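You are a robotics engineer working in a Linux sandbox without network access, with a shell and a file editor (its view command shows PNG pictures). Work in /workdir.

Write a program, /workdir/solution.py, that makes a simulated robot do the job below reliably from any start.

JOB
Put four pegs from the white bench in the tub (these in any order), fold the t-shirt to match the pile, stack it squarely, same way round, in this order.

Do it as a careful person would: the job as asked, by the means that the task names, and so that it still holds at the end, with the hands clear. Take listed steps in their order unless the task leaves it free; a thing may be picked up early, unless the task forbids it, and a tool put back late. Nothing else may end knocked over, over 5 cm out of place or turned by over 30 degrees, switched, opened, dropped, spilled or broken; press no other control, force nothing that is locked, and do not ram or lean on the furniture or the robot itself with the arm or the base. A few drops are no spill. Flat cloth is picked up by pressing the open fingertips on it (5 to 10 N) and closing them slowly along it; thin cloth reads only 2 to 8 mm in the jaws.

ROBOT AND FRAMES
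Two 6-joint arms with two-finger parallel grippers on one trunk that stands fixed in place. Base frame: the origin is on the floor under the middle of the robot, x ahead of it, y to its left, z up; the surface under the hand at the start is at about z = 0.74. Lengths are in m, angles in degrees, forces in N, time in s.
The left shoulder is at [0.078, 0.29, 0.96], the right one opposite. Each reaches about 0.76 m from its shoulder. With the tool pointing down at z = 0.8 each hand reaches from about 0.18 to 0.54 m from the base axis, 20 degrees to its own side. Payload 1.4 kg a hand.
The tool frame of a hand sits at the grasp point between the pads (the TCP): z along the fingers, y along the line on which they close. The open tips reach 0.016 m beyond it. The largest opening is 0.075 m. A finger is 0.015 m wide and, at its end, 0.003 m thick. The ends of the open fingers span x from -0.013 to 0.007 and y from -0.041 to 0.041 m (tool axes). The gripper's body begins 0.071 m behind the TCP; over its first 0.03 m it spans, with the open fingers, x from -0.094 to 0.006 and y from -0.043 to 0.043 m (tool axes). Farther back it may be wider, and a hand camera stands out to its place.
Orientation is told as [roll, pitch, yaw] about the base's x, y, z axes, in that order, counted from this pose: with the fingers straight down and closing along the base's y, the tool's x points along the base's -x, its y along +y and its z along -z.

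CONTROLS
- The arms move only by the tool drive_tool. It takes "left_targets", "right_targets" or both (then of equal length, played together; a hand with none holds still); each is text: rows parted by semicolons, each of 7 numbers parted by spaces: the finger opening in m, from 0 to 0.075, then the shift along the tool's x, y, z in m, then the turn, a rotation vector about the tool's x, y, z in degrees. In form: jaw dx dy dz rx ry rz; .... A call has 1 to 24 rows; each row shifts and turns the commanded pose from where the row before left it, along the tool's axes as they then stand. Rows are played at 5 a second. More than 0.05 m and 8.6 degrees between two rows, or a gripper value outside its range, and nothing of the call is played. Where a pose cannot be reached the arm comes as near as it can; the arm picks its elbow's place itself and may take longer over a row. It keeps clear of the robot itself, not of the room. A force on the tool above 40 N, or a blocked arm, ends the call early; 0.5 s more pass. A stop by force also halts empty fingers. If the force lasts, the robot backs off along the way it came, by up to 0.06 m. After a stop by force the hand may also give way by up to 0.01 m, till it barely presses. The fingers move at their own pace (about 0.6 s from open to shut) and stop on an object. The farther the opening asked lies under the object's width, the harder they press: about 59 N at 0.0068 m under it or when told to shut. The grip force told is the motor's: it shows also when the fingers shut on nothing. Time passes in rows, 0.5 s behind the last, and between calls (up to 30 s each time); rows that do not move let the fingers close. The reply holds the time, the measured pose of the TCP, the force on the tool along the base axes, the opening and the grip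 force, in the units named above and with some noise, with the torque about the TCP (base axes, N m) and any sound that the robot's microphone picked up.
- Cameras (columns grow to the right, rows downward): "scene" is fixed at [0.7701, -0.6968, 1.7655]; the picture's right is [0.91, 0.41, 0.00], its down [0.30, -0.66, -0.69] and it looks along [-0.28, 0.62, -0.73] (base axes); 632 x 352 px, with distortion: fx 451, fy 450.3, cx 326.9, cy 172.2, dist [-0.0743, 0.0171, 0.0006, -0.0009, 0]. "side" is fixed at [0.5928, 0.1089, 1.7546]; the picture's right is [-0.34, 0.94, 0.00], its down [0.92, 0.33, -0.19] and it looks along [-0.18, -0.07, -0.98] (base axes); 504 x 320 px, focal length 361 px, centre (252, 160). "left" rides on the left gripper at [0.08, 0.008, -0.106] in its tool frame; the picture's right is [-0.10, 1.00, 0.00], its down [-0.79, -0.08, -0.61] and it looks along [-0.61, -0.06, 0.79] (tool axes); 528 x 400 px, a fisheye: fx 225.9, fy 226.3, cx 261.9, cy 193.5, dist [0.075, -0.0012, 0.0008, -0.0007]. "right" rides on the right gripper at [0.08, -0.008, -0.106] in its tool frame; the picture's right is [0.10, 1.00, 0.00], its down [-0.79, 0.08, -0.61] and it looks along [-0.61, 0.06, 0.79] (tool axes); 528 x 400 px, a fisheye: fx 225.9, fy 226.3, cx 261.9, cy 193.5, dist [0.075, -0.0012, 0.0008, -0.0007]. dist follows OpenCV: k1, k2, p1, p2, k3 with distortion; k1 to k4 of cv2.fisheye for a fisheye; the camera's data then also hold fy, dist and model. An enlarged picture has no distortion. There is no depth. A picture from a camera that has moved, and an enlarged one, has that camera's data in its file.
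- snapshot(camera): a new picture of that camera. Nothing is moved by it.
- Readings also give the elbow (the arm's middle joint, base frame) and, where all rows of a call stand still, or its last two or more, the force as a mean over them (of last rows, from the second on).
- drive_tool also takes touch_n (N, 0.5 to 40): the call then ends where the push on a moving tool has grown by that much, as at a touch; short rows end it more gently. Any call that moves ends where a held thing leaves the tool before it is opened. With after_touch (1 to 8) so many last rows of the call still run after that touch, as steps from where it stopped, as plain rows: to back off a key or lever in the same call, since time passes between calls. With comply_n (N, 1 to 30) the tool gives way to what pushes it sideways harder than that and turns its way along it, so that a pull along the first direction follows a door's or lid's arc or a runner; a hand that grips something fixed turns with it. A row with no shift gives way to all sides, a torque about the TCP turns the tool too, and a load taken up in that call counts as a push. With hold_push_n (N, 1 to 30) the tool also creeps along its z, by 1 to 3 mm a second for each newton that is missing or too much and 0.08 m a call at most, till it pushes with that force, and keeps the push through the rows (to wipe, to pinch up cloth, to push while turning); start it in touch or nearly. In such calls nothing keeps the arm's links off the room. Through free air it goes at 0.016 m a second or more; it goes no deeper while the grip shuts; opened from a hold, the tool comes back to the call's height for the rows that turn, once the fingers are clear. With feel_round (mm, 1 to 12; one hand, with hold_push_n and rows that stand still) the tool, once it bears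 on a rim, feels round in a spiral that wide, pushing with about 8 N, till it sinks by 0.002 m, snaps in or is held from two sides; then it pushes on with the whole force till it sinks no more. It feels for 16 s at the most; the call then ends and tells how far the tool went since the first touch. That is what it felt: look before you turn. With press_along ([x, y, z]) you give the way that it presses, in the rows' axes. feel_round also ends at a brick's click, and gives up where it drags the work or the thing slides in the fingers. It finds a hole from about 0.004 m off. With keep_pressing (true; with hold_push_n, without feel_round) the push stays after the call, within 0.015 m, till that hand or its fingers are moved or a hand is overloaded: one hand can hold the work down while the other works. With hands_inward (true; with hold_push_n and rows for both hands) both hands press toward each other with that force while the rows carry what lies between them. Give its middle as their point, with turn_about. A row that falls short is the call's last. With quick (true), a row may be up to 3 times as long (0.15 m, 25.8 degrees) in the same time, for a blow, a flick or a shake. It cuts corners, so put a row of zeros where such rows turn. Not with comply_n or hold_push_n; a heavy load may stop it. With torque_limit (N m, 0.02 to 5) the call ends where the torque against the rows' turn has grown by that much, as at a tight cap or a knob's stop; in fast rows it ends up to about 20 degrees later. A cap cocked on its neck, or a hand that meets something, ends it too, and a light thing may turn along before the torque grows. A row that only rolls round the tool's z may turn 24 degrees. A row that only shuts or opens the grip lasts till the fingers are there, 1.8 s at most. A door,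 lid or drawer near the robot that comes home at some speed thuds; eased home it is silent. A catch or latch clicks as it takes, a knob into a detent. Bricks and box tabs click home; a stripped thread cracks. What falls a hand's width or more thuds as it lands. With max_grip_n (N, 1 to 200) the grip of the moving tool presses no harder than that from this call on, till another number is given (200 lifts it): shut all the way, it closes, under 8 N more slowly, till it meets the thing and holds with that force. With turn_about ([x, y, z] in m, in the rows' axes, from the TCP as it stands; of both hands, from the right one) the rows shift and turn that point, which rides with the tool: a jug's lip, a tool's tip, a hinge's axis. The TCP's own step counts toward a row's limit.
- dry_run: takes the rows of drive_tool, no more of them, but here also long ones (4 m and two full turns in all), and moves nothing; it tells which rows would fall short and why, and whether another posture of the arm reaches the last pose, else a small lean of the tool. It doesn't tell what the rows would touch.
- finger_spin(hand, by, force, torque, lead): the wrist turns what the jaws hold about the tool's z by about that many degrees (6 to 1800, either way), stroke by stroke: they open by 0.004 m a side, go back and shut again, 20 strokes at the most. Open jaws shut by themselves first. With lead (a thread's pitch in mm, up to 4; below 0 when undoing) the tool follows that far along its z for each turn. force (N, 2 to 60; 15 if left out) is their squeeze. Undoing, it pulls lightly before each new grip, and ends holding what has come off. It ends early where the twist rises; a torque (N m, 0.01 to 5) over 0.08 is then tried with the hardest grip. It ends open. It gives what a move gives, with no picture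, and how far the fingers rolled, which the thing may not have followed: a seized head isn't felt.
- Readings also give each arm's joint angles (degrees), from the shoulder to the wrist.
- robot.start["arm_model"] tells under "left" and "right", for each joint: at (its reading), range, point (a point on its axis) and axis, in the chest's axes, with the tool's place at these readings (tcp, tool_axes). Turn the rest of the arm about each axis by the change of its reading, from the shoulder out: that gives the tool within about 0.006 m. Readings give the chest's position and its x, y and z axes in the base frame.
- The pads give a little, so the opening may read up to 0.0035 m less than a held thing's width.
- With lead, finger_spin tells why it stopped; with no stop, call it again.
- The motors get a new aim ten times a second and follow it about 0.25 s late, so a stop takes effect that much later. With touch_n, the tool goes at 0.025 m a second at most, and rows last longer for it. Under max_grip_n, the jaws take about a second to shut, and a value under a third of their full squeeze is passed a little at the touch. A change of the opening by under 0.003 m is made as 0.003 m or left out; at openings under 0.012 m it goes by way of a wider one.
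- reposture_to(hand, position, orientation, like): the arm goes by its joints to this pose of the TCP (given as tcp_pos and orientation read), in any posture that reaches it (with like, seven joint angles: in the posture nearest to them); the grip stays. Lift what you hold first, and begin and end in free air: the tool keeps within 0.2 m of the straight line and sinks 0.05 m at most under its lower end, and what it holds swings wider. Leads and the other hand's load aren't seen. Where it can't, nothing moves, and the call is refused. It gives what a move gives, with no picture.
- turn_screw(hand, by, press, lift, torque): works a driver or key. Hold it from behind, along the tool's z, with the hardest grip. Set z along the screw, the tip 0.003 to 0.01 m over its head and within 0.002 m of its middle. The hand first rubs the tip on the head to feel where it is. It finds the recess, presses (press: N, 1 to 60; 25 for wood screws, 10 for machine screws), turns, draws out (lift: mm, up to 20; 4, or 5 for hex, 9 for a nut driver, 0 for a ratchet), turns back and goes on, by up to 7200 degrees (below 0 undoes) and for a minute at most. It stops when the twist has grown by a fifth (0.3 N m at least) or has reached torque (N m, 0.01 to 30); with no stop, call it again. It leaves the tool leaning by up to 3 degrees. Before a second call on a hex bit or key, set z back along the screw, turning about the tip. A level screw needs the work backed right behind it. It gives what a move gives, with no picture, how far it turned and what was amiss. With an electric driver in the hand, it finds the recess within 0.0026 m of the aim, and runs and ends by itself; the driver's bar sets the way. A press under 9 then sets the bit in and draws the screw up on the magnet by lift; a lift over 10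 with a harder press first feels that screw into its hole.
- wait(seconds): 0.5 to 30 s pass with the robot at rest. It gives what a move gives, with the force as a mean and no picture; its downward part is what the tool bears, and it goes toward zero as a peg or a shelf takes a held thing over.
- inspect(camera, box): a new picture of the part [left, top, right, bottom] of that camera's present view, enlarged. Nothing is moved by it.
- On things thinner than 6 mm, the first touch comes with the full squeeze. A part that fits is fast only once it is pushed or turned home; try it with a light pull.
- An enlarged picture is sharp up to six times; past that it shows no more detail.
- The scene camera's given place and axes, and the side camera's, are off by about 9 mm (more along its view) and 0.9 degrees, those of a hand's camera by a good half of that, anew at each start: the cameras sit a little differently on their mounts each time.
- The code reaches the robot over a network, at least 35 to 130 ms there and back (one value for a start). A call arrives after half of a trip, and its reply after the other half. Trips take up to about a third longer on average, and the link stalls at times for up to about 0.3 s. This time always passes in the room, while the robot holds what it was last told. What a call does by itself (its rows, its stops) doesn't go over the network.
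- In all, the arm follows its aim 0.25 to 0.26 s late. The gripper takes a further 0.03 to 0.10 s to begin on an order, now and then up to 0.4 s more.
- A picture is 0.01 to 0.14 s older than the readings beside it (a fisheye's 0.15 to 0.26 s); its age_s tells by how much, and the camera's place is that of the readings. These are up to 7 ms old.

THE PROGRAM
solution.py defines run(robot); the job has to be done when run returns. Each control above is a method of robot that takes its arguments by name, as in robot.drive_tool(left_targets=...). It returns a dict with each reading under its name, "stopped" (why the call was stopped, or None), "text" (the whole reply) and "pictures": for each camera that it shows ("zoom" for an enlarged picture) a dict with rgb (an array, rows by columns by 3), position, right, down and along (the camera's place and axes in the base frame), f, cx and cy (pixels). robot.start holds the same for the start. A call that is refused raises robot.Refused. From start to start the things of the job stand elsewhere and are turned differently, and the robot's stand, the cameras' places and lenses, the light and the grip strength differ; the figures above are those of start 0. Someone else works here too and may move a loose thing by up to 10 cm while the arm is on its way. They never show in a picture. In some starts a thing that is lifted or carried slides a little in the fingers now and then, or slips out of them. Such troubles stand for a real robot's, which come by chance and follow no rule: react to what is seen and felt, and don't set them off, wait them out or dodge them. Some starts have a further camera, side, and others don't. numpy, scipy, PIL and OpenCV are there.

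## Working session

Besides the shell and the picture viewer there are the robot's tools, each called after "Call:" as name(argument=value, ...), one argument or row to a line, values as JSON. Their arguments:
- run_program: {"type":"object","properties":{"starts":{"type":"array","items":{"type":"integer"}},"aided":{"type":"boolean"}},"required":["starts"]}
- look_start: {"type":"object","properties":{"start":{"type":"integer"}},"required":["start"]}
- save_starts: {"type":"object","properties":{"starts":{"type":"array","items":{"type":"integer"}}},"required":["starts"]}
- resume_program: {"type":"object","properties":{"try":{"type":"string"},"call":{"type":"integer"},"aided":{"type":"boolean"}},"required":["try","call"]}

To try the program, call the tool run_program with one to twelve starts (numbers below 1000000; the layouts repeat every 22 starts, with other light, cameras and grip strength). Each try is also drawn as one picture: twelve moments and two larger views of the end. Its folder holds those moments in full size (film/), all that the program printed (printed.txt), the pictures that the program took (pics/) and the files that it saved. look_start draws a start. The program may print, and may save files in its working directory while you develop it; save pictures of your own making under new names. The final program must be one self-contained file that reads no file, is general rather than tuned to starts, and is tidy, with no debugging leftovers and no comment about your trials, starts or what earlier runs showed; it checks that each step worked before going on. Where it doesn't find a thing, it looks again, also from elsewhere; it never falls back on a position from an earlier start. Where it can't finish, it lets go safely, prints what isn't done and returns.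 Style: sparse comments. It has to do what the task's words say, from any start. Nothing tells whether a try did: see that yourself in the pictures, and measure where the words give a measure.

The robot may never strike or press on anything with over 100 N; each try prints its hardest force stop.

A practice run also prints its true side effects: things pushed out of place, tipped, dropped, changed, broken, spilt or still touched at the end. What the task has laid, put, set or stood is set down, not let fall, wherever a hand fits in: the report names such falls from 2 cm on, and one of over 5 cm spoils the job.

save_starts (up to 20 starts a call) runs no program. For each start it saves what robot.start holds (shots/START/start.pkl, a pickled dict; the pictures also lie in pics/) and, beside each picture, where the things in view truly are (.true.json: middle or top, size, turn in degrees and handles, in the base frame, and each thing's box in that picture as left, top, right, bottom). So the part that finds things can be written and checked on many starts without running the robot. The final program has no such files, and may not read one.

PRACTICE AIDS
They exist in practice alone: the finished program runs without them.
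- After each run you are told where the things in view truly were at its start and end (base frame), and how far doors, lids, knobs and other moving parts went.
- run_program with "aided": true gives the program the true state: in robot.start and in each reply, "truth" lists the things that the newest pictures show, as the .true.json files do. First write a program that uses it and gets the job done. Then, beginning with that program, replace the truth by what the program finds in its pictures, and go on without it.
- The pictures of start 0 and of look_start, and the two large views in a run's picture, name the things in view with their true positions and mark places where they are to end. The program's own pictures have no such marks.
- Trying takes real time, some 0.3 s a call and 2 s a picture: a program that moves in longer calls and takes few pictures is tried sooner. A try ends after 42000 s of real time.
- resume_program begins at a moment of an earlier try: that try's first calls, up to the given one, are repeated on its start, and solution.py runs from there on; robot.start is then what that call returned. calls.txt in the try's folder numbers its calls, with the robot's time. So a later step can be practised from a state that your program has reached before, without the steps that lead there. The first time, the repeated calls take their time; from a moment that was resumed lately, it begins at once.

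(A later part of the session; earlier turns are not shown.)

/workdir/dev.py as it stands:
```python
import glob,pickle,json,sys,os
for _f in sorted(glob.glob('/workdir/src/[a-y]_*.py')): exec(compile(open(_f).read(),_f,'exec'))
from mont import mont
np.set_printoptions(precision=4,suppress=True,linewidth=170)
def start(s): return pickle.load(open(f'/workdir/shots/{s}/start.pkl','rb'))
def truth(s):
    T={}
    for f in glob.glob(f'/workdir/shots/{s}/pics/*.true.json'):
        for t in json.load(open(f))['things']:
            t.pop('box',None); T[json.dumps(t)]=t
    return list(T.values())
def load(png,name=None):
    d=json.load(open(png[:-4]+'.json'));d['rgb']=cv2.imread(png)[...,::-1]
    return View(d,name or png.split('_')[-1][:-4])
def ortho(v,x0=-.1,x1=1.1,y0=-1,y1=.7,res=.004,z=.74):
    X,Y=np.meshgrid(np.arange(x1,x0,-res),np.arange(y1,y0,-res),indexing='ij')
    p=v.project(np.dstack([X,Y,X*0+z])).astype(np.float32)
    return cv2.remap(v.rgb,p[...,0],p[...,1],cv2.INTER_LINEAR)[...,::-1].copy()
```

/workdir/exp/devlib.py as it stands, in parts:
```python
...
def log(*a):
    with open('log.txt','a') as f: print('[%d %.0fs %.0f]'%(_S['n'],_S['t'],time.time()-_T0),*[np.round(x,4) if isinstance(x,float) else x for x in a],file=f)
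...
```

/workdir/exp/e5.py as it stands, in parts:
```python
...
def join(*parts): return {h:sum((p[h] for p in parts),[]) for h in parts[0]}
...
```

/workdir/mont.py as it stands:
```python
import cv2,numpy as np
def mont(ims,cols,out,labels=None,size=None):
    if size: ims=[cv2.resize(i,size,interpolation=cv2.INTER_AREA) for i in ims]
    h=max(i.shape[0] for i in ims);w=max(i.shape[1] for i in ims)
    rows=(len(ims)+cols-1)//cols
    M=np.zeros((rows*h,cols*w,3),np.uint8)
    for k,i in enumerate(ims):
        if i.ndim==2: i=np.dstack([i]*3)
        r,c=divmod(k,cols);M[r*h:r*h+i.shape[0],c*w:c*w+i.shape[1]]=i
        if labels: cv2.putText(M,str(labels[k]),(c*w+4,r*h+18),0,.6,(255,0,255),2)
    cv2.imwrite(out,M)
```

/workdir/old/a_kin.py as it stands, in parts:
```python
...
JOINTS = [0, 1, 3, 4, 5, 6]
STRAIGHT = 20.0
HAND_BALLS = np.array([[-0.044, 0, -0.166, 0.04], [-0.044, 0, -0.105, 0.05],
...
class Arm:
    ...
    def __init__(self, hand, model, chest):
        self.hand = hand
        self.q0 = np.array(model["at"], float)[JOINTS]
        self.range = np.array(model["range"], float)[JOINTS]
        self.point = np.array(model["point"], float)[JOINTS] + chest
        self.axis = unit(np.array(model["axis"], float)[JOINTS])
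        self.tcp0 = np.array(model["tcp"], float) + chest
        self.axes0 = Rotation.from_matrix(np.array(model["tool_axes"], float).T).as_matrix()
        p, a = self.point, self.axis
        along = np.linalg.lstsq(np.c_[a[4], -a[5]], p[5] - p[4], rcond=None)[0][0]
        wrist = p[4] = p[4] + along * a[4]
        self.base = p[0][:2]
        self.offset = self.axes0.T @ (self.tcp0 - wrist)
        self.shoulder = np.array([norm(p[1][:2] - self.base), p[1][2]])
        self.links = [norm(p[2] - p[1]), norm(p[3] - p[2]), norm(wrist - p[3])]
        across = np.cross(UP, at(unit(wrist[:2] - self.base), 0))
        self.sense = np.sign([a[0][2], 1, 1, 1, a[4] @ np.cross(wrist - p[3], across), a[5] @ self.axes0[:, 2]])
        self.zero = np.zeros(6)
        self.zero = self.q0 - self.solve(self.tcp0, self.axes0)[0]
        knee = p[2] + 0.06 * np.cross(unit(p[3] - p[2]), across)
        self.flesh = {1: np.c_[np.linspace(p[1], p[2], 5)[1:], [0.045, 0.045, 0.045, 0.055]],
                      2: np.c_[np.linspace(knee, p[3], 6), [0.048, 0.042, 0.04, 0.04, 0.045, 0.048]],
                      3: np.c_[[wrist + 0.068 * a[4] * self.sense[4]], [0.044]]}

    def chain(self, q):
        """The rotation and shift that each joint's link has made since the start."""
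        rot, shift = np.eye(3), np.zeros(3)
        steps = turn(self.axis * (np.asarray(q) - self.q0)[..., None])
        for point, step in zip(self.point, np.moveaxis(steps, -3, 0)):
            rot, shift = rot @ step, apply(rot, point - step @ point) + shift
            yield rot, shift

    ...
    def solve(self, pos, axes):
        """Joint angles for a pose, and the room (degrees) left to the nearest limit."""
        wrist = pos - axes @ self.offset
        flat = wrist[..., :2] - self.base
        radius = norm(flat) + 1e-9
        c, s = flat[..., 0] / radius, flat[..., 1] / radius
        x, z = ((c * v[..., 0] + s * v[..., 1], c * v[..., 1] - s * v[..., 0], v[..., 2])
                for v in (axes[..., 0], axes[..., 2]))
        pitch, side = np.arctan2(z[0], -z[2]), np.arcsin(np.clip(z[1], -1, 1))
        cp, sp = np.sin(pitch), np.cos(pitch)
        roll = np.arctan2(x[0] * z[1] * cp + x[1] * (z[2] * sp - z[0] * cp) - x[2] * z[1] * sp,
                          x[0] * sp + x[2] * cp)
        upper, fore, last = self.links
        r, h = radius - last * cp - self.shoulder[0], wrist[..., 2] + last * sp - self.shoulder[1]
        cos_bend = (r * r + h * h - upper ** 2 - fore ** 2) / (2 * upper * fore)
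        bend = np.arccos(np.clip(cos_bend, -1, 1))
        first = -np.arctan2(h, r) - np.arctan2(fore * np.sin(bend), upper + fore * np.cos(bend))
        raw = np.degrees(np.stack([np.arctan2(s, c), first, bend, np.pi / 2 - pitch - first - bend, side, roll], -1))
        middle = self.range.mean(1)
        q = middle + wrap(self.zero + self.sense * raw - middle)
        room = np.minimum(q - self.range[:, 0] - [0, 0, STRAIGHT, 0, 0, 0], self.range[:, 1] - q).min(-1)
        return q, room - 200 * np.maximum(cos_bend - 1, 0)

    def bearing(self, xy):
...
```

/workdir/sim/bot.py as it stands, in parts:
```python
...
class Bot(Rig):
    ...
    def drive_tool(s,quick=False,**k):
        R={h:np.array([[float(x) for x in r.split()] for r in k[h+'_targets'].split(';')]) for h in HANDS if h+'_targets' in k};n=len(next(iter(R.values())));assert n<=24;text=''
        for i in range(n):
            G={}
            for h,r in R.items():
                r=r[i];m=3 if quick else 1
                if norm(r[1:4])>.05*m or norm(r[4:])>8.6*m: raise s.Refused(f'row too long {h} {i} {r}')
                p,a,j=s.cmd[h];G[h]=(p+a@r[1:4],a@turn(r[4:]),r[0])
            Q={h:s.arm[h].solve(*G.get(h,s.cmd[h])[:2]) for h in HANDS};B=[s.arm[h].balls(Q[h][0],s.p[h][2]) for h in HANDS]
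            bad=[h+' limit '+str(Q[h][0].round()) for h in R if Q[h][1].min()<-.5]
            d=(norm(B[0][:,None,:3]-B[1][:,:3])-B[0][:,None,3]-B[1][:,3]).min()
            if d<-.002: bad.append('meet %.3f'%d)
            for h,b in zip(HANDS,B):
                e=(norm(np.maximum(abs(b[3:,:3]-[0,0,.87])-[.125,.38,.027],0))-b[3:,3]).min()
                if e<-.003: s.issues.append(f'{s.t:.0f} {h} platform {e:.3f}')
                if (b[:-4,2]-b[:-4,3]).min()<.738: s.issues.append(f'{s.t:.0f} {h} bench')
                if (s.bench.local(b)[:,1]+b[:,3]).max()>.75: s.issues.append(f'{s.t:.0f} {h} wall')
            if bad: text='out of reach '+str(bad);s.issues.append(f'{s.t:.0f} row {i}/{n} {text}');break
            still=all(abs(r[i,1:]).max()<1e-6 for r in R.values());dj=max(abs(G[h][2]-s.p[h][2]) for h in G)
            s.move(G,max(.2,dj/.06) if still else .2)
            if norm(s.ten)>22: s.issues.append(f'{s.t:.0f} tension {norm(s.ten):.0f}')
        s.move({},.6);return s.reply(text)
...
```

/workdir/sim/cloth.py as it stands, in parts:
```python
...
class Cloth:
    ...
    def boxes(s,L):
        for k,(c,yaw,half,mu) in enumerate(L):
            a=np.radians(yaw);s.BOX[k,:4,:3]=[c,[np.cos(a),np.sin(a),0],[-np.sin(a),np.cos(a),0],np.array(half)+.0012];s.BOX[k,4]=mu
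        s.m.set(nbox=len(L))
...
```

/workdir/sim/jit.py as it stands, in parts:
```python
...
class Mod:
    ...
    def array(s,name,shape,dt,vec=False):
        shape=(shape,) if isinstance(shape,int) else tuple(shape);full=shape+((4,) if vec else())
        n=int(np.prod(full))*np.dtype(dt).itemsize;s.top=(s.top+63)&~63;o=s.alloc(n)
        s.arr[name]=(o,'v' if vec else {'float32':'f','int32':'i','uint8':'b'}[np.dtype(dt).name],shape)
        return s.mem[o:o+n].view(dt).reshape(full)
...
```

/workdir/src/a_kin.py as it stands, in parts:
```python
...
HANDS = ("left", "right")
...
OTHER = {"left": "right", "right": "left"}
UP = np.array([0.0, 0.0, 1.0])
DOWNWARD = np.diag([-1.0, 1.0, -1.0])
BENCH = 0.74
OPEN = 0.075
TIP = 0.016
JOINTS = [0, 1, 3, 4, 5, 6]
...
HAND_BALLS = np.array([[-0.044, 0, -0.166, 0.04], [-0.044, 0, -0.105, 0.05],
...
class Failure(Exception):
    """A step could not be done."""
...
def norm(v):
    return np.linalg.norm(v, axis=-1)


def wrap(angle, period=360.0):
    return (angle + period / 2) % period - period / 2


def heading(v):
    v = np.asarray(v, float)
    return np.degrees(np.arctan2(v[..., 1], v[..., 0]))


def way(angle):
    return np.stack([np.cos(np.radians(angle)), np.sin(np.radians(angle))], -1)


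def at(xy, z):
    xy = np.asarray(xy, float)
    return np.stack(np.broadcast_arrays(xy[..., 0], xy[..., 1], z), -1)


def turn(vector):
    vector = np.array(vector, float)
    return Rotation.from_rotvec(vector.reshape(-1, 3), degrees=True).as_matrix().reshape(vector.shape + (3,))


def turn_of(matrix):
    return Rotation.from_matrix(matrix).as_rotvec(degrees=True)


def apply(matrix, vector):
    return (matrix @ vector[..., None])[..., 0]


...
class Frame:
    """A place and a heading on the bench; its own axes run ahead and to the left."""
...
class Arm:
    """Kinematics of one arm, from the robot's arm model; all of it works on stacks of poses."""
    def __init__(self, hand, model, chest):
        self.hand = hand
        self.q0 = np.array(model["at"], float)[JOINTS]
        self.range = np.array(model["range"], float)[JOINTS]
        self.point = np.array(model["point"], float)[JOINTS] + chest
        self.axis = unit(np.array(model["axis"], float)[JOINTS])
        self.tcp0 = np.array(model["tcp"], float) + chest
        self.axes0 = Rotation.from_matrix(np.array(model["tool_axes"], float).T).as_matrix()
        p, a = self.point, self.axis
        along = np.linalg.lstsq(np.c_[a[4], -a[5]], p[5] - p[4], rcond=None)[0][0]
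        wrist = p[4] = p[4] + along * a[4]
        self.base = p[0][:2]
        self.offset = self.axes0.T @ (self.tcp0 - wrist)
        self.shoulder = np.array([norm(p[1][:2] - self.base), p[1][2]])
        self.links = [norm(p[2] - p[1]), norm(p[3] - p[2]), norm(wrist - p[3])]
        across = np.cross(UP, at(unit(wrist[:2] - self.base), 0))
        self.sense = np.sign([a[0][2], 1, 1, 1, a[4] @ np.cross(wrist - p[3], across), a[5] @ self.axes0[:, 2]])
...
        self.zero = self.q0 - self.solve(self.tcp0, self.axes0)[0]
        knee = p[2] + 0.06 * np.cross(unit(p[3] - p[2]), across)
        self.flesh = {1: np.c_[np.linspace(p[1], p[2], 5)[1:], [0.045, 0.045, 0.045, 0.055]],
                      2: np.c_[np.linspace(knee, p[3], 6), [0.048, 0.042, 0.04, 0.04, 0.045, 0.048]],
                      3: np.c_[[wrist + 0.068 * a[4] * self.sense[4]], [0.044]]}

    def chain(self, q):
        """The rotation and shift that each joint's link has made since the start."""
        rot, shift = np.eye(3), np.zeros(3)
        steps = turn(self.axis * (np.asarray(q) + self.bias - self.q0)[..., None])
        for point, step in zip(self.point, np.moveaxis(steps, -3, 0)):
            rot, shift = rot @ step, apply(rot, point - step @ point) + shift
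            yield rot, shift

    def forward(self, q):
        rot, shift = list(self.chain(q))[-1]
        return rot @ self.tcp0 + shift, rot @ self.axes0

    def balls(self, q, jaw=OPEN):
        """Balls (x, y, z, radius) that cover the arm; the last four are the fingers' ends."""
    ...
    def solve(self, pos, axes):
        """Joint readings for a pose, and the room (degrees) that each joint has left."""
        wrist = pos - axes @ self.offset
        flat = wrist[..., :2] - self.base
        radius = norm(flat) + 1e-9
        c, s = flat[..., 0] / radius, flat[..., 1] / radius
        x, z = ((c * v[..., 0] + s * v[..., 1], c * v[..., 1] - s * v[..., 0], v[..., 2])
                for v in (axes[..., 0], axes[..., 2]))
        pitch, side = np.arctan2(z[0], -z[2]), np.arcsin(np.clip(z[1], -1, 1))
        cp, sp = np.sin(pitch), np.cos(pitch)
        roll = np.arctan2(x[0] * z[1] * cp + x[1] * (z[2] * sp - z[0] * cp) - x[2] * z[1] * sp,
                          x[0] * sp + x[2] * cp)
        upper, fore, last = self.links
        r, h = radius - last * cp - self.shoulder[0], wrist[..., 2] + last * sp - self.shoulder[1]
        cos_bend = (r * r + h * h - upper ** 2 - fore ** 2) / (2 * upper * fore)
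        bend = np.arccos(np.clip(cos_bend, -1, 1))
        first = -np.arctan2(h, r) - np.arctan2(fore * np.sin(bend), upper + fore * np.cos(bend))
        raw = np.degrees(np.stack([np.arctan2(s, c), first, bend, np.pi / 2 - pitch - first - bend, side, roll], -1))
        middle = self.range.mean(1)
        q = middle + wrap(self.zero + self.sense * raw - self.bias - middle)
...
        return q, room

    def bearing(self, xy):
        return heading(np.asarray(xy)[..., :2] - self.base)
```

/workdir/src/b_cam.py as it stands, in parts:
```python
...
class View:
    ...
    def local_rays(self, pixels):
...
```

View /workdir/v/a.png

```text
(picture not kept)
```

```bash
cd /workdir && mkdir -p old && cp src/*.py old/ && python3 - <<'E'
s=open('src/a_kin.py').read()
s=s.replace("""        self.zero = np.zeros(6)
""","""        upper, fore, _ = self.links
        self.longest = np.sqrt(upper ** 2 + fore ** 2 + 2 * upper * fore * np.cos(np.radians(STRAIGHT)))
        self.zero = self.bias = np.zeros(6)
""")
s=s.replace("(np.asarray(q) - self.q0)","(np.asarray(q) + self.bias - self.q0)")
s=s.replace('''Joint angles for a pose, and the room (degrees) left to the nearest limit.''','''Joint readings for a pose, and the room (degrees) that each joint has left.''')
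s=s.replace("self.sense * raw - middle)","self.sense * raw - self.bias - middle)")
s=s.replace("""        room = np.minimum(q - self.range[:, 0] - [0, 0, STRAIGHT, 0, 0, 0], self.range[:, 1] - q).min(-1)
        return q, room - 200 * np.maximum(cos_bend - 1, 0)
""","""        room = np.minimum(q - self.range[:, 0], self.range[:, 1] - q)
        room[..., 2] = np.minimum(500 * (self.longest - np.hypot(r, h)), self.range[2, 1] - q[..., 2])
        return q, room
""")
s=s.replace("STRAIGHT = 20.0","STRAIGHT = 12.0")
open('src/a_kin.py','w').write(s)
s=open('sim/bot.py').read()
s=s.replace("if Q[h][1]<(-15 if Q[h][0][2]<22 else 0)]","if Q[h][1].min()<-.5]")
open('sim/bot.py','w').write(s)
E
cat > tmp/v1.py <<'E'
exec(open('/workdir/dev.py').read())
S=start(0);a=Arm('left',S['arm_model']['left'],np.array(S['chest position']))
print(a.links,a.longest,a.offset,a.shoulder)
P=[40,-28,56,81,84,98];print(a.forward(P));print(a.balls(P).round(3))
print(S['text'][:300]); print([k for k in S])
import io
for f in ['runs/010_start16/log.txt']: print(open(f).read()[:2500])
E
python3 tmp/v1.py; grep -h -B3 -A2 'blocked' runs/010*/log.txt | cut -c1-200 | head -30
```

```text
[np.float64(0.26398981040941727), np.float64(0.25222392828595785), np.float64(0.07407075581108731)] 0.5133873389610046 [ 0.0441 -0.0001  0.1662] [0.02 0.96]
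(array([0.1604, 0.1365, 1.3669]), array([[-0.6734, -0.3464,  0.6531],
       [-0.7206,  0.1101, -0.6845],
       [ 0.1652, -0.9316, -0.3238]]))
[[ 0.052  0.307  1.018  0.045]
 [ 0.028  0.327  1.077  0.045]
 [ 0.004  0.347  1.135  0.045]
 [-0.02   0.367  1.193  0.055]
 [-0.064  0.404  1.208  0.048]
 [-0.046  0.389  1.254  0.042]
 [-0.027  0.373  1.3    0.04 ]
 [-0.009  0.358  1.346  0.04 ]
 [ 0.009  0.343  1.392  0.045]
 [ 0.028  0.327  1.438  0.048]
 [ 0.099  0.268  1.478  0.044]
 [ 0.082  0.282  1.413  0.04 ]
 [ 0.121  0.24   1.394  0.05 ]
 [ 0.06   0.192  1.411  0.012]
 [ 0.026  0.153  1.419  0.018]
 [ 0.145  0.241  1.325  0.025]
 [ 0.184  0.229  1.429  0.025]
 [ 0.113  0.198  1.332  0.025]
 [ 0.151  0.186  1.436  0.025]
 [ 0.134  0.17   1.33   0.016]
 [ 0.167  0.159  1.418  0.016]
 [ 0.151  0.141  1.329  0.011]
 [ 0.178  0.132  1.402  0.011]]
time_s: 0.0
left_tcp_pos: [0.3001, 0.1452, 1.0055]
left_orientation: [-0.5, 0.0, -0.1]
left_contact_force: [0.5, -0.5, 0.3]
left_wrist_torque: [-0.01, 0.01, -0.04]
left_gripper_width: 0.075
left_grasp_force: 0.1
left_joint angles: [28.4, 11.3, 0.0, 86.4, 82.1, 89.6, 28.3]
left_elbow: [0.1229, 0.266,
['stopped', 'text', 'time_s', 'left_tcp_pos', 'left_orientation', 'left_contact_force', 'left_wrist_torque', 'left_gripper_width', 'left_grasp_force', 'left_joint angles', 'left_elbow', 'right_tcp_pos', 'right_orientation', 'right_contact_force', 'right_wrist_torque', 'right_gripper_width', 'right_grasp_force', 'right_joint angles', 'right_elbow', 'chest position', 'chest axes', 'pictures', 'arm_model']
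[4 4s 10] pile [ 0.416 -0.532] [0.239 0.21 ] 11.7683
[6 6s 15] down [ 0.449 -0.68   0.768] [-3.1  3.5  0.8]
[7 8s 19] mid [ 0.442 -0.638  0.768] [ 0.437 -0.629  0.763] [ 5.7 -6.  -0.1]
[8 9s 24] mid [ 0.43  -0.588  0.763] [ 0.427 -0.58   0.763] [ 2.9 -2.6 -0.8]
[13 12s 35] pile [ 0.379 -0.479] [0.233 0.203] 24.2278
[15 15s 39] down [ 0.383 -0.481  0.793] [ 0.8 -0.2 10.7]
[16 16s 43] mid [ 0.387 -0.499  0.793] [ 0.391 -0.506  0.78 ] [-2.2  2.4  5.6]
[17 17s 47] mid [ 0.398 -0.524  0.794] [ 0.403 -0.534  0.78 ] [-2.1  3.   5.4]
[22 19s 56] pile [ 0.397 -0.519] [0.235 0.209] 23.4986
[23 19s 57] tub {'name': 'peg tub', 'top': [0.57, 0.369, 0.744], 'size': [0.124, 0.104], 'yaw': -135.0}
[23 19s 57] tubgrip (0, array([0.511, 0.339, 0.782]))
[26 27s 72] 0.0027 18.9
[30 28s 82] carried [{'name': 'peg tub', 'top': [0.487, 0.365, 0.773], 'size': [0.124, 0.104], 'yaw': -133.0}] [{'name': 'tub', 'centre': [0.487, 0.366, 0.794], 'size': [0.13, 0.11, 0.05], 'yaw': -133.0, 'tilt': 1, 'foot_top_z': [0.768, 0.821]}] 0.0027 [ 4.9  0.4 -1.1]

[32 28s 81] tub {'name': 'peg tub', 'top': [0.685, 0.222, 0.744], 'size': [0.124, 0.104], 'yaw': 113.0}
[32 28s 81] tubgrip (27, array([0.642, 0.272, 0.782]))
[33 31s 86]   > stops so far: 3, the hardest at 40 N
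[33 31s 86]   > stopped in row 7 (left hand): the arm was blocked; the commanded pose is now the measured one
[33 31s 86] STOP ['stopped in row 7 (left hand): the arm was blocked; the commanded pose is now the measured one']
[34 32s 89]   > stops so far: 3, the hardest at 40 N
[35 34s 97]   > stops so far: 3, the hardest at 40 N
--
[32 26s 85] tub {'name': 'peg tub', 'top': [0.644, -0.01, 0.744], 'size': [0.124, 0.104], 'yaw': 59.0}
[32 26s 85] tubgrip (39, array([ 0.594, -0.054,  0.782]))
[33 29s 91]   > stops so far: 2, the hardest at 40 N
[33 29s 91]   > stopped in row 7 (left hand): the arm was blocked; the commanded pose is now the measured one
[33 29s 91] STOP ['stopped in row 7 (left hand): the arm was blocked; the commanded pose is now the measured one']
[34 31s 95]   > stops so far: 2, the hardest at 40 N
[35 32s 98]   > stops so far: 2, the hardest at 40 N
```

```bash
cd /workdir && cat > src/c_body.py <<'E'
# ---------------------------------------------------------------- motion

# How firmly a hand's yaw, lean and sideways tilt are held to the wish, per degree.
LOOSE = (0.004, 0.008, 0.008)
LEVEL = (0.03, 0.02, 0.6)
SQUARE = (0.15, 0.02, 0.6)
SUPPLE = (0.04, 0.025, 0.025)
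STIFF = (0.2, 0.1, 0.1)
RIGID = (0.6, 0.6, 0.6)
PARK = np.array([40.0, -25, 54, 80, 84, 98])

# A place for the fingertips, with the yaw wished there and the tie to the station before.
Station = namedtuple("Station", "tip yaw firm tie", defaults=(LOOSE, SUPPLE))
Plan = namedtuple("Plan", "cost poses")


def tool_axes(angles):
    yaw, lean, tilt = np.moveaxis(np.asarray(angles, float), -1, 0)
    return turn(UP * yaw[..., None]) @ turn(np.stack([tilt, -lean, 0 * yaw], -1)) @ DOWNWARD


def tip_of(pose):
    return pose[0] + TIP * pose[1][:, 2]


def yaw_of(pose):
    return heading(pose[1][:, 1]) - 90


def apart(a, b):
    """For each ball of a, its gap to the nearest ball of b."""
    p, q = a[..., :3], np.swapaxes(b[..., :3], -1, -2)
    squares = (p * p).sum(-1)[..., None] + (q * q).sum(-2)[..., None, :] - 2 * p @ q
    return (np.sqrt(np.maximum(squares, 0)) - b[..., None, :, 3]).min(-1) - a[..., 3]


class Room:
    """What the arms have to keep clear of: the bench, the wall on the left, and upright boxes."""

    def __init__(self):
        self.wall = 0.47
        self.boxes = {"trunk": (Frame((0, 0), 0), (0.125, 0.38), 0.843, 0.897),
                      "post": (Frame((0, 0), 0), (0.04, 0.04), 0.9, 2.0)}

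    def clearance(self, balls):
        x, y, z, radius = np.moveaxis(balls, -1, 0)
        gap = np.minimum(z - BENCH, self.wall - y)
        for frame, half, low, high in self.boxes.values():
            (c, s), dx, dy = frame.axes[0], x - frame.origin[0], y - frame.origin[1]
            off = np.array([abs(c * dx + s * dy) - half[0], abs(c * dy - s * dx) - half[1],
                            np.maximum(low - z, z - high)])
            gap = np.minimum(gap, np.sqrt((np.maximum(off, 0) ** 2).sum(0)) + np.minimum(off.max(0), 0))
        return gap - radius


class Body:
    """The two arms: where they truly are, and how they can get to other places."""

    def __init__(self, robot):
        self.robot = robot
        self.now = robot.start
        self.room = Room()
        chest = np.array(self.now["chest position"], float)
        self.arm, self.model = ({h: Arm(h, self.now["arm_model"][h], chest) for h in HANDS} for _ in range(2))
        self.order = {h: self.reading(h) for h in HANDS}
        self.jaw = {h: OPEN for h in HANDS}
        self.unsure = set()

    def reading(self, hand):
        angles = self.now[hand + "_orientation"]
        return (np.array(self.now[hand + "_tcp_pos"], float),
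                Rotation.from_euler("xyz", angles, degrees=True).as_matrix() @ DOWNWARD)

    def joints(self, hand):
        return self.model[hand].solve(*self.reading(hand))[0]

    def aim(self, hand):
        return self.model[hand].solve(*self.order[hand])[0]

    def pose(self, hand):
        return self.arm[hand].forward(self.joints(hand))

    def tip(self, hand):
        return tip_of(self.pose(hand))

    def width(self, hand):
        return self.now[hand + "_gripper_width"]

    def force(self, hand):
        return np.array(self.now[hand + "_contact_force"], float)

    def gaps(self, joints, jaws):
        """For each arm named, the room that its balls leave to the other arm and to the things around."""
        balls = {h: self.arm[h].balls(joints[h] if h in joints else PARK, jaws[h]) for h in HANDS}
        return {h: (apart(balls[h], balls[OTHER[h]]), self.room.clearance(balls[h])) for h in joints}

    def slack(self, hands, tips, angles, jaw):
        """How far these poses are from every limit; one unit is a degree or 2 mm."""
        axes = tool_axes(angles)
        solved = {h: self.arm[h].solve(tips[:, i] - TIP * axes[..., i, :, 2], axes[..., i, :, :])
                  for i, h in enumerate(hands)}
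        parts = [room - 3 for _, room in solved.values()]
        for other, around in self.gaps({h: q for h, (q, _) in solved.items()}, dict.fromkeys(HANDS, jaw)).values():
            parts += [(other[..., :-4] - 0.016) * 500, (around[..., :-4] - 0.007) * 500]
        return np.concatenate(parts, -1)

    def first_guesses(self, hand, stations):
        """Wished and trial angles of one hand, for each way round that it may be turned."""
        arm, tips = self.arm[hand], np.array([s.tip for s in stations])
        out, leans = arm.bearing(tips), np.arange(5.0, 110, 5)[:, None]
        for flip in (0, 180):
            yaw = np.array([s.yaw for s in stations], float)
            off = wrap((yaw - out).mean() + flip)
            yaw += off - (yaw - out).mean()
            if abs(off) < 125:
                start = out + np.clip(yaw - out, -100, 100)
                trial = np.dstack([start + 0 * leans, leans[..., None] * way(out - start)])
                axes = tool_axes(trial)
                room = arm.solve(tips - TIP * axes[..., 2], axes)[1].min(-1)
                yield np.c_[yaw, 0 * yaw, 0 * yaw], trial[np.minimum(room, 3).argmax(0), np.arange(len(yaw))]

    def plan(self, paths, jaw=0.05):
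        """Poses through the stations of each hand, the other being parked; None if there are none."""
        hands = list(paths)
        tips, firm, tie = (np.stack([[s[k] for s in paths[h]] for h in hands], 1).astype(float) for k in (0, 2, 3))
        if max(norm(tips[:, i, :2] - self.arm[h].base).max() for i, h in enumerate(hands)) > 0.76:
            return None
        guesses = list(itertools.product(*(self.first_guesses(h, paths[h]) for h in hands)))
        count, size = len(tips), 3 * len(hands)
        wish, x = np.array(guesses).transpose(2, 0, 3, 1, 4).reshape(2, -1, count * size)
        steps = tie.reshape(-1, 1)[size:] * (np.eye(count * size)[size:] - np.eye(count * size)[:-size])
        spring = np.diag(firm.ravel() ** 2) + steps.T @ steps
        nudges = np.vstack([np.zeros(size), 0.1 * np.eye(size)]).reshape(-1, 1, 1, len(hands), 3)
        best, lowest = None, np.full(len(x), np.inf)
        for stride in np.geomspace(22, 1.5, 20):
            slack = self.slack(hands, tips, x.reshape(-1, count, len(hands), 3) + nudges, jaw)
            strain = 0.6 * np.log1p(np.exp(np.clip(2 - slack, -12, 12))) + 0.6 * np.maximum(-10 - slack, 0)
            pull = (x - wish) @ spring
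            cost = (pull * (x - wish)).sum(1) + (strain[0] ** 2).sum((1, 2))
            for k in np.flatnonzero(slack[0].min((1, 2)) > -0.5):
                if best is None or cost[k] < best[0]:
                    best = cost[k], x[k].copy()
            slope = (strain[1:] - strain[0]).transpose(1, 2, 0, 3) / 0.1
            matrix = np.tile(spring + 2e-4 * np.eye(count * size), (len(x), 1, 1))
            for k in range(count):
                part = slice(k * size, (k + 1) * size)
                matrix[:, part, part] += slope[:, k] @ np.swapaxes(slope[:, k], 1, 2)
            step = np.linalg.solve(matrix, (pull + apply(slope, strain[0]).reshape(len(x), -1))[..., None])[..., 0]
            x = x - step * np.minimum(1, stride / (abs(step).max(1, keepdims=True) + 1e-9))
            lowest = np.minimum(lowest, cost)
            going = (abs(step).max(1) > 0.7) & ((stride > 10) | (lowest < 3 * (best[0] if best else 100) + 5))
            x, wish, lowest = x[going], wish[going], lowest[going]
            if not len(x):
                break
        if best is None:
            return None
        axes = tool_axes(best[1].reshape(count, -1, 3))
        return Plan(best[0], {h: list(zip(tips[:, i] - TIP * axes[:, i, :, 2], axes[:, i]))
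                              for i, h in enumerate(hands)})

    def drive(self, rows, **options):
        """One call with rows of (position, axes, jaw) for each hand; tells whether all of them ran."""
        for hand, path in rows.items():
            pos, axes, jaws = (np.array(column) for column in zip(*path))
            text = []
            for *order, jaw in zip(*self.model[hand].forward(self.arm[hand].solve(pos, axes)[0]), jaws):
                last_pos, last_axes = self.order[hand]
                shift, spin = last_axes.T @ (order[0] - last_pos), turn_of(last_axes.T @ order[1])
                if norm(shift) > 0.0499 or norm(spin) > 8.55:
                    options["quick"] = True
                self.order[hand], self.jaw[hand] = order, jaw
                text.append(" ".join("%.5f" % v for v in (jaw, *shift, *spin)))
            options[hand + "_targets"] = "; ".join(text)
        self.now = self.robot.drive_tool(**options)
        if self.now["stopped"]:
            self.order.update({h: self.reading(h) for h in rows})
        elif "out of reach" in self.now["text"]:
            self.unsure |= set(rows)
            return all(norm(self.order[h][0] - self.reading(h)[0]) < 0.03 for h in rows)
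        return not self.now["stopped"]


class Move:
    """Collects the rows of a movement of one hand or both, and plays them."""

    def __init__(self, body):
        self.body = body
        self.rows = {h: [(*body.arm[h].forward(body.aim(h)), body.jaw[h])] for h in HANDS}
        self.moving = set()

    def last(self, hand):
        return self.rows[hand][-1]

    def add(self, rows):
        self.moving |= set(rows)
        count = max(map(len, rows.values()))
        for hand in HANDS:
            self.rows[hand] += rows.get(hand, [self.last(hand)] * count)
        return self

    def follow(self, paths, speed=0.25, jaw=None):
        """Straight lines through the poses of each hand, kept in step between the hands."""
        pos, axes = ({h: np.array([p[k] for p in [self.last(h), *path]]) for h, path in paths.items()} for k in (0, 1))
        spins = {h: turn_of(np.swapaxes(a[:-1], 1, 2) @ a[1:]) for h, a in axes.items()}
        effort = np.max([np.maximum(norm(np.diff(pos[h], axis=0)) * 5 / speed, norm(spins[h]) / min(8 + 40 * speed, 24))
                         for h in paths], 0)
        done = np.r_[0, np.cumsum(effort + 1e-9)]
        marks = np.interp(np.linspace(0, done[-1], max(int(done[-1] + 0.97), 1) + 1)[1:], done, np.arange(len(done)))
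        legs = np.minimum(marks.astype(int), len(effort) - 1)
        return self.add({h: [(pos[h][k] + share * (pos[h][k + 1] - pos[h][k]), axes[h][k] @ turn(share * spins[h][k]),
                              self.last(h)[2] if jaw is None else jaw) for k, share in zip(legs, marks - legs)]
                         for h in paths})

    def take(self, plan, first, last=None, speed=0.25, jaw=None):
        """Follows a plan from one of its stations to another."""
        last = first if last is None else last
        return self.follow({h: p[first:last + 1 or None] for h, p in plan.poses.items()}, speed, jaw)

    def grip(self, hands, jaw, rows=1):
        """Works the fingers over so many rows; the slight jiggle keeps these rows short."""
        shares = np.linspace(0, 1, rows + 1)[1:]
        return self.add({h: [(pos + UP * 2e-4 * (k % 2 - 0.5), axes, was + (jaw - was) * share)
                             for k, share in enumerate(shares)] for h in hands for pos, axes, was in [self.last(h)]})

    def pause(self, rows):
        return self.add({h: [self.last(h)] * rows for h in self.moving})

    def swing(self, goals, jaw=None):
        """Takes the hands by their joints to these joint angles, bending round what is in the way."""
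        body, share = self.body, np.linspace(0, 1, 15)[:, None]
        first = {h: body.arm[h].solve(*self.last(h)[:2])[0] for h in HANDS}
        jaws = {h: jaw if jaw is not None and h in goals else self.last(h)[2] for h in HANDS}
        goals = {h: q for h, q in goals.items() if abs(q - first[h]).max() > 0.3 or jaws[h] != self.last(h)[2]}
        if not goals:
            return self
        dice, best = np.random.default_rng(0), (-np.inf, None)
        for sizes in ([0], np.linspace(4, 20, 24), np.linspace(15, 45, 48)):
            ways = dict(first)
            for h, goal in goals.items():
                bulge = dice.normal([-0.2, -0.5, 0, -0.2, 0, 0], [0.6, 0.4, 0.6, 0.6, 0.4, 0.4], (len(sizes), 1, 6))
                ways[h] = first[h] + (goal - first[h]) * share
                ways[h] = ways[h] + bulge * np.reshape(sizes, (-1, 1, 1)) * np.sin(np.pi * share)
                ways[h] = np.clip(ways[h], body.arm[h].range[:, 0] + [1, 1, 8, 1, 1, 1], body.arm[h].range[:, 1] - 1)
            gaps = body.gaps(ways, jaws)
            gaps = np.concatenate([gap for h in goals for gap in gaps[h]], -1)
            need = np.minimum(np.minimum(gaps[:, :1] + 0.1 * share, gaps[:, -1:] + 0.1 * (1 - share)), 0.03)
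            spare = np.minimum((gaps - need).min((1, 2)) + 0.012, 0)
            if spare.max() > best[0]:
                best = spare.max(), {h: ways[h][spare.argmax()] for h in goals}
            if best[0] >= 0:
                break
        if best[0] < -0.02:
            raise Failure("there is no clear way for the arm")
        effort = 1e-9
        for h, q in best[1].items():
            pos, axes = body.arm[h].forward(q)
            spins = turn_of(np.swapaxes(axes[:-1], 1, 2) @ axes[1:])
            effort = np.maximum(effort, np.max([norm(np.diff(pos, axis=0)) / 0.12, norm(spins) / 22,
                                                abs(np.diff(q, axis=0)).max(1) / 20], 0))
        done = np.r_[0, np.cumsum(effort)]
        pace = np.r_[0.6, np.ones(max(int(np.ceil(done[-1] - 1.5)), 0)), 0.65, 0.25]
        marks = np.cumsum(pace) * done[-1] / pace.sum()
        return self.add({h: [(*pose, jaws[h]) for pose in zip(*body.arm[h].forward(
            np.array([np.interp(marks, done, column) for column in q.T]).T))] for h, q in best[1].items()})

    def begin(self, plan, jaw=None):
        """Swings to the first station of a plan, and parks the hand that has no part in it."""
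        return self.swing({h: self.body.arm[h].solve(*plan.poses[h][0])[0] if h in plan.poses else PARK
                           for h in HANDS}, jaw)

    def park(self):
        return self.swing(dict.fromkeys(HANDS, PARK), 0.04)

    def attempt(self, **options):
        count = len(self.rows["left"]) - 1
        return not count or all(self.body.drive({h: [self.rows[h][k] for k in part] for h in self.moving}, **options)
                                for part in np.array_split(np.arange(1, count + 1), -(-count // 24)))

    def play(self, **options):
        if not self.attempt(**options):
            raise Failure("a movement was stopped (%s)" % (self.body.now["stopped"] or "out of reach"))
E
sed -i '1i import itertools\nfrom collections import namedtuple\n' src/a_kin.py
cat > tmp/v1.py <<'E'
exec(open('/workdir/dev.py').read())
import time
class R: start=start(0)
b=Body(R)
def show(name,paths,jaw=.05):
    t=time.time();p=b.plan(paths,jaw);t=time.time()-t
    if p is None: print(name,'none %.2fs'%t);return
    print(name,'%.1f %.2fs'%(p.cost,t),*[(h[0],[(round(wrap(yaw_of(q))),round(np.degrees(np.arccos(-q[1][2,2]))),round(np.degrees(np.arcsin(q[1][2,1])))) for q in P[::2]]) for h,P in p.poses.items()])
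    return p
for x,y,yaw in[(.732,.043,-71),(.71,.05,-71),(.69,.06,-71),(.67,.07,-71),(.6,.1,-71),(.18,.21,-97),(.22,.29,-10),(.34,.49,86),(.26,.5,92)]:
    b.room.wall=max(.47,y+.08)
    show(str((x,y,yaw)),{'left':[Station(at((x,y),.744),yaw,SQUARE),Station(at((x,y),.81),yaw,LOOSE,STIFF)]},.045)
b.room.wall=.47
def fold(A,B,yaw,h):
    s=np.linspace(0,np.pi,7);k=(1-np.cos(s))/2
    return [Station(at(np.array(A)+(np.array(B)-A)*kk,.742+.03*kk+h*np.sin(ss)),yaw,LEVEL if ss==0 else LOOSE) for ss,kk in zip(s,k)]
for xc in(.4,.43):
  p=show('half Lnear',{'left':fold((xc-.085,-.24),(xc-.085,.17),90,.13),'right':fold((xc+.085,-.24),(xc+.085,.17),90,.13)})
  p=show('half Rnear',{'right':fold((xc-.085,-.19),(xc-.085,.22),90,.13),'left':fold((xc+.085,-.19),(xc+.085,.22),90,.13)})
  p=show('far',{'left':fold((xc+.245,.12),(xc,.12),0,.1),'right':fold((xc+.165,-.21),(xc+.08,-.21),45,.04)})
t=time.time();m=Move(b).park();print(len(m.rows['left']),time.time()-t);m.begin(p);print(len(m.rows['left']),time.time()-t)
# shelf
L=load('runs/008_start2/pics/002_left.png');Rr=load('runs/008_start2/pics/003_right.png')
def tri(a,c):
    d1=L.axes@L.local_rays(np.array(a,float));d2=Rr.axes@Rr.local_rays(np.array(c,float));t=np.linalg.lstsq(np.c_[d1,-d2],Rr.pos-L.pos,rcond=None)[0];return L.pos+d1*t[0],Rr.pos+d2*t[1]
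print(tri((104,27),(903-528,381)),tri((106,286),(934-528,106)))
E
export OPENBLAS_NUM_THREADS=1; python3 tmp/v1.py
```

```text
(0.732, 0.043, -71) none 0.01s
(0.71, 0.05, -71) 528.1 0.01s ('l', [(-58, 50, 36)])
(0.69, 0.06, -71) 15.4 0.00s ('l', [(-50, 49, 2)])
(0.67, 0.07, -71) 5.4 0.00s ('l', [(-59, 48, 1)])
(0.6, 0.1, -71) 0.5 0.00s ('l', [(-71, 30, 0)])
(0.18, 0.21, -97) 1.4 0.01s ('l', [(80, 24, 0)])
(0.22, 0.29, -10) 0.1 0.00s ('l', [(-10, 10, 0)])
(0.34, 0.49, 86) 0.2 0.00s ('l', [(86, 21, 0)])
(0.26, 0.5, 92) 0.2 0.00s ('l', [(92, 20, 0)])
half Lnear 0.8 0.02s ('l', [(-88, 29, 0), (-88, 19, 4), (-89, 14, 5), (-89, 11, 5)]) ('r', [(-85, 2, 0), (-79, 7, 4), (-74, 16, 11), (-70, 24, 19)])
half Rnear 1.6 0.03s ('r', [(92, 13, 0), (93, 16, -9), (94, 18, -12), (94, 23, -15)]) ('l', [(-80, 45, 0), (-81, 33, 0), (-82, 22, 0), (-82, 17, 0)])
far 0.7 0.01s ('l', [(-2, 32, 0), (-2, 22, -2), (-1, 12, -1), (-1, 9, -1)]) ('r', [(45, 9, 0), (45, 6, -1), (45, 3, -1), (45, 3, -1)])
half Lnear 1.0 0.03s ('l', [(-87, 32, 0), (-87, 23, 4), (-88, 17, 5), (-88, 14, 5)]) ('r', [(-85, 3, 0), (-80, 9, 6), (-75, 19, 15), (-72, 29, 24)])
half Rnear 4.1 0.04s ('r', [(105, 14, 0), (115, 15, -4), (113, 11, -11), (110, 24, -20)]) ('l', [(-69, 47, 0), (-76, 38, 2), (-80, 29, 1), (-82, 20, 0)])
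far 1.1 0.01s ('l', [(-3, 38, 0), (-3, 28, -3), (-2, 16, -2), (-2, 11, -1)]) ('r', [(44, 16, 0), (44, 12, -2), (45, 7, -2), (45, 5, -1)])
7 0.0018777847290039062
16 0.003380298614501953
(array([ 0.6031, -0.5148,  1.6557]), array([ 0.6133, -0.5186,  1.6218])) (array([0.6261, 0.2692, 1.6677]), array([0.6562, 0.2537, 1.6057]))
```

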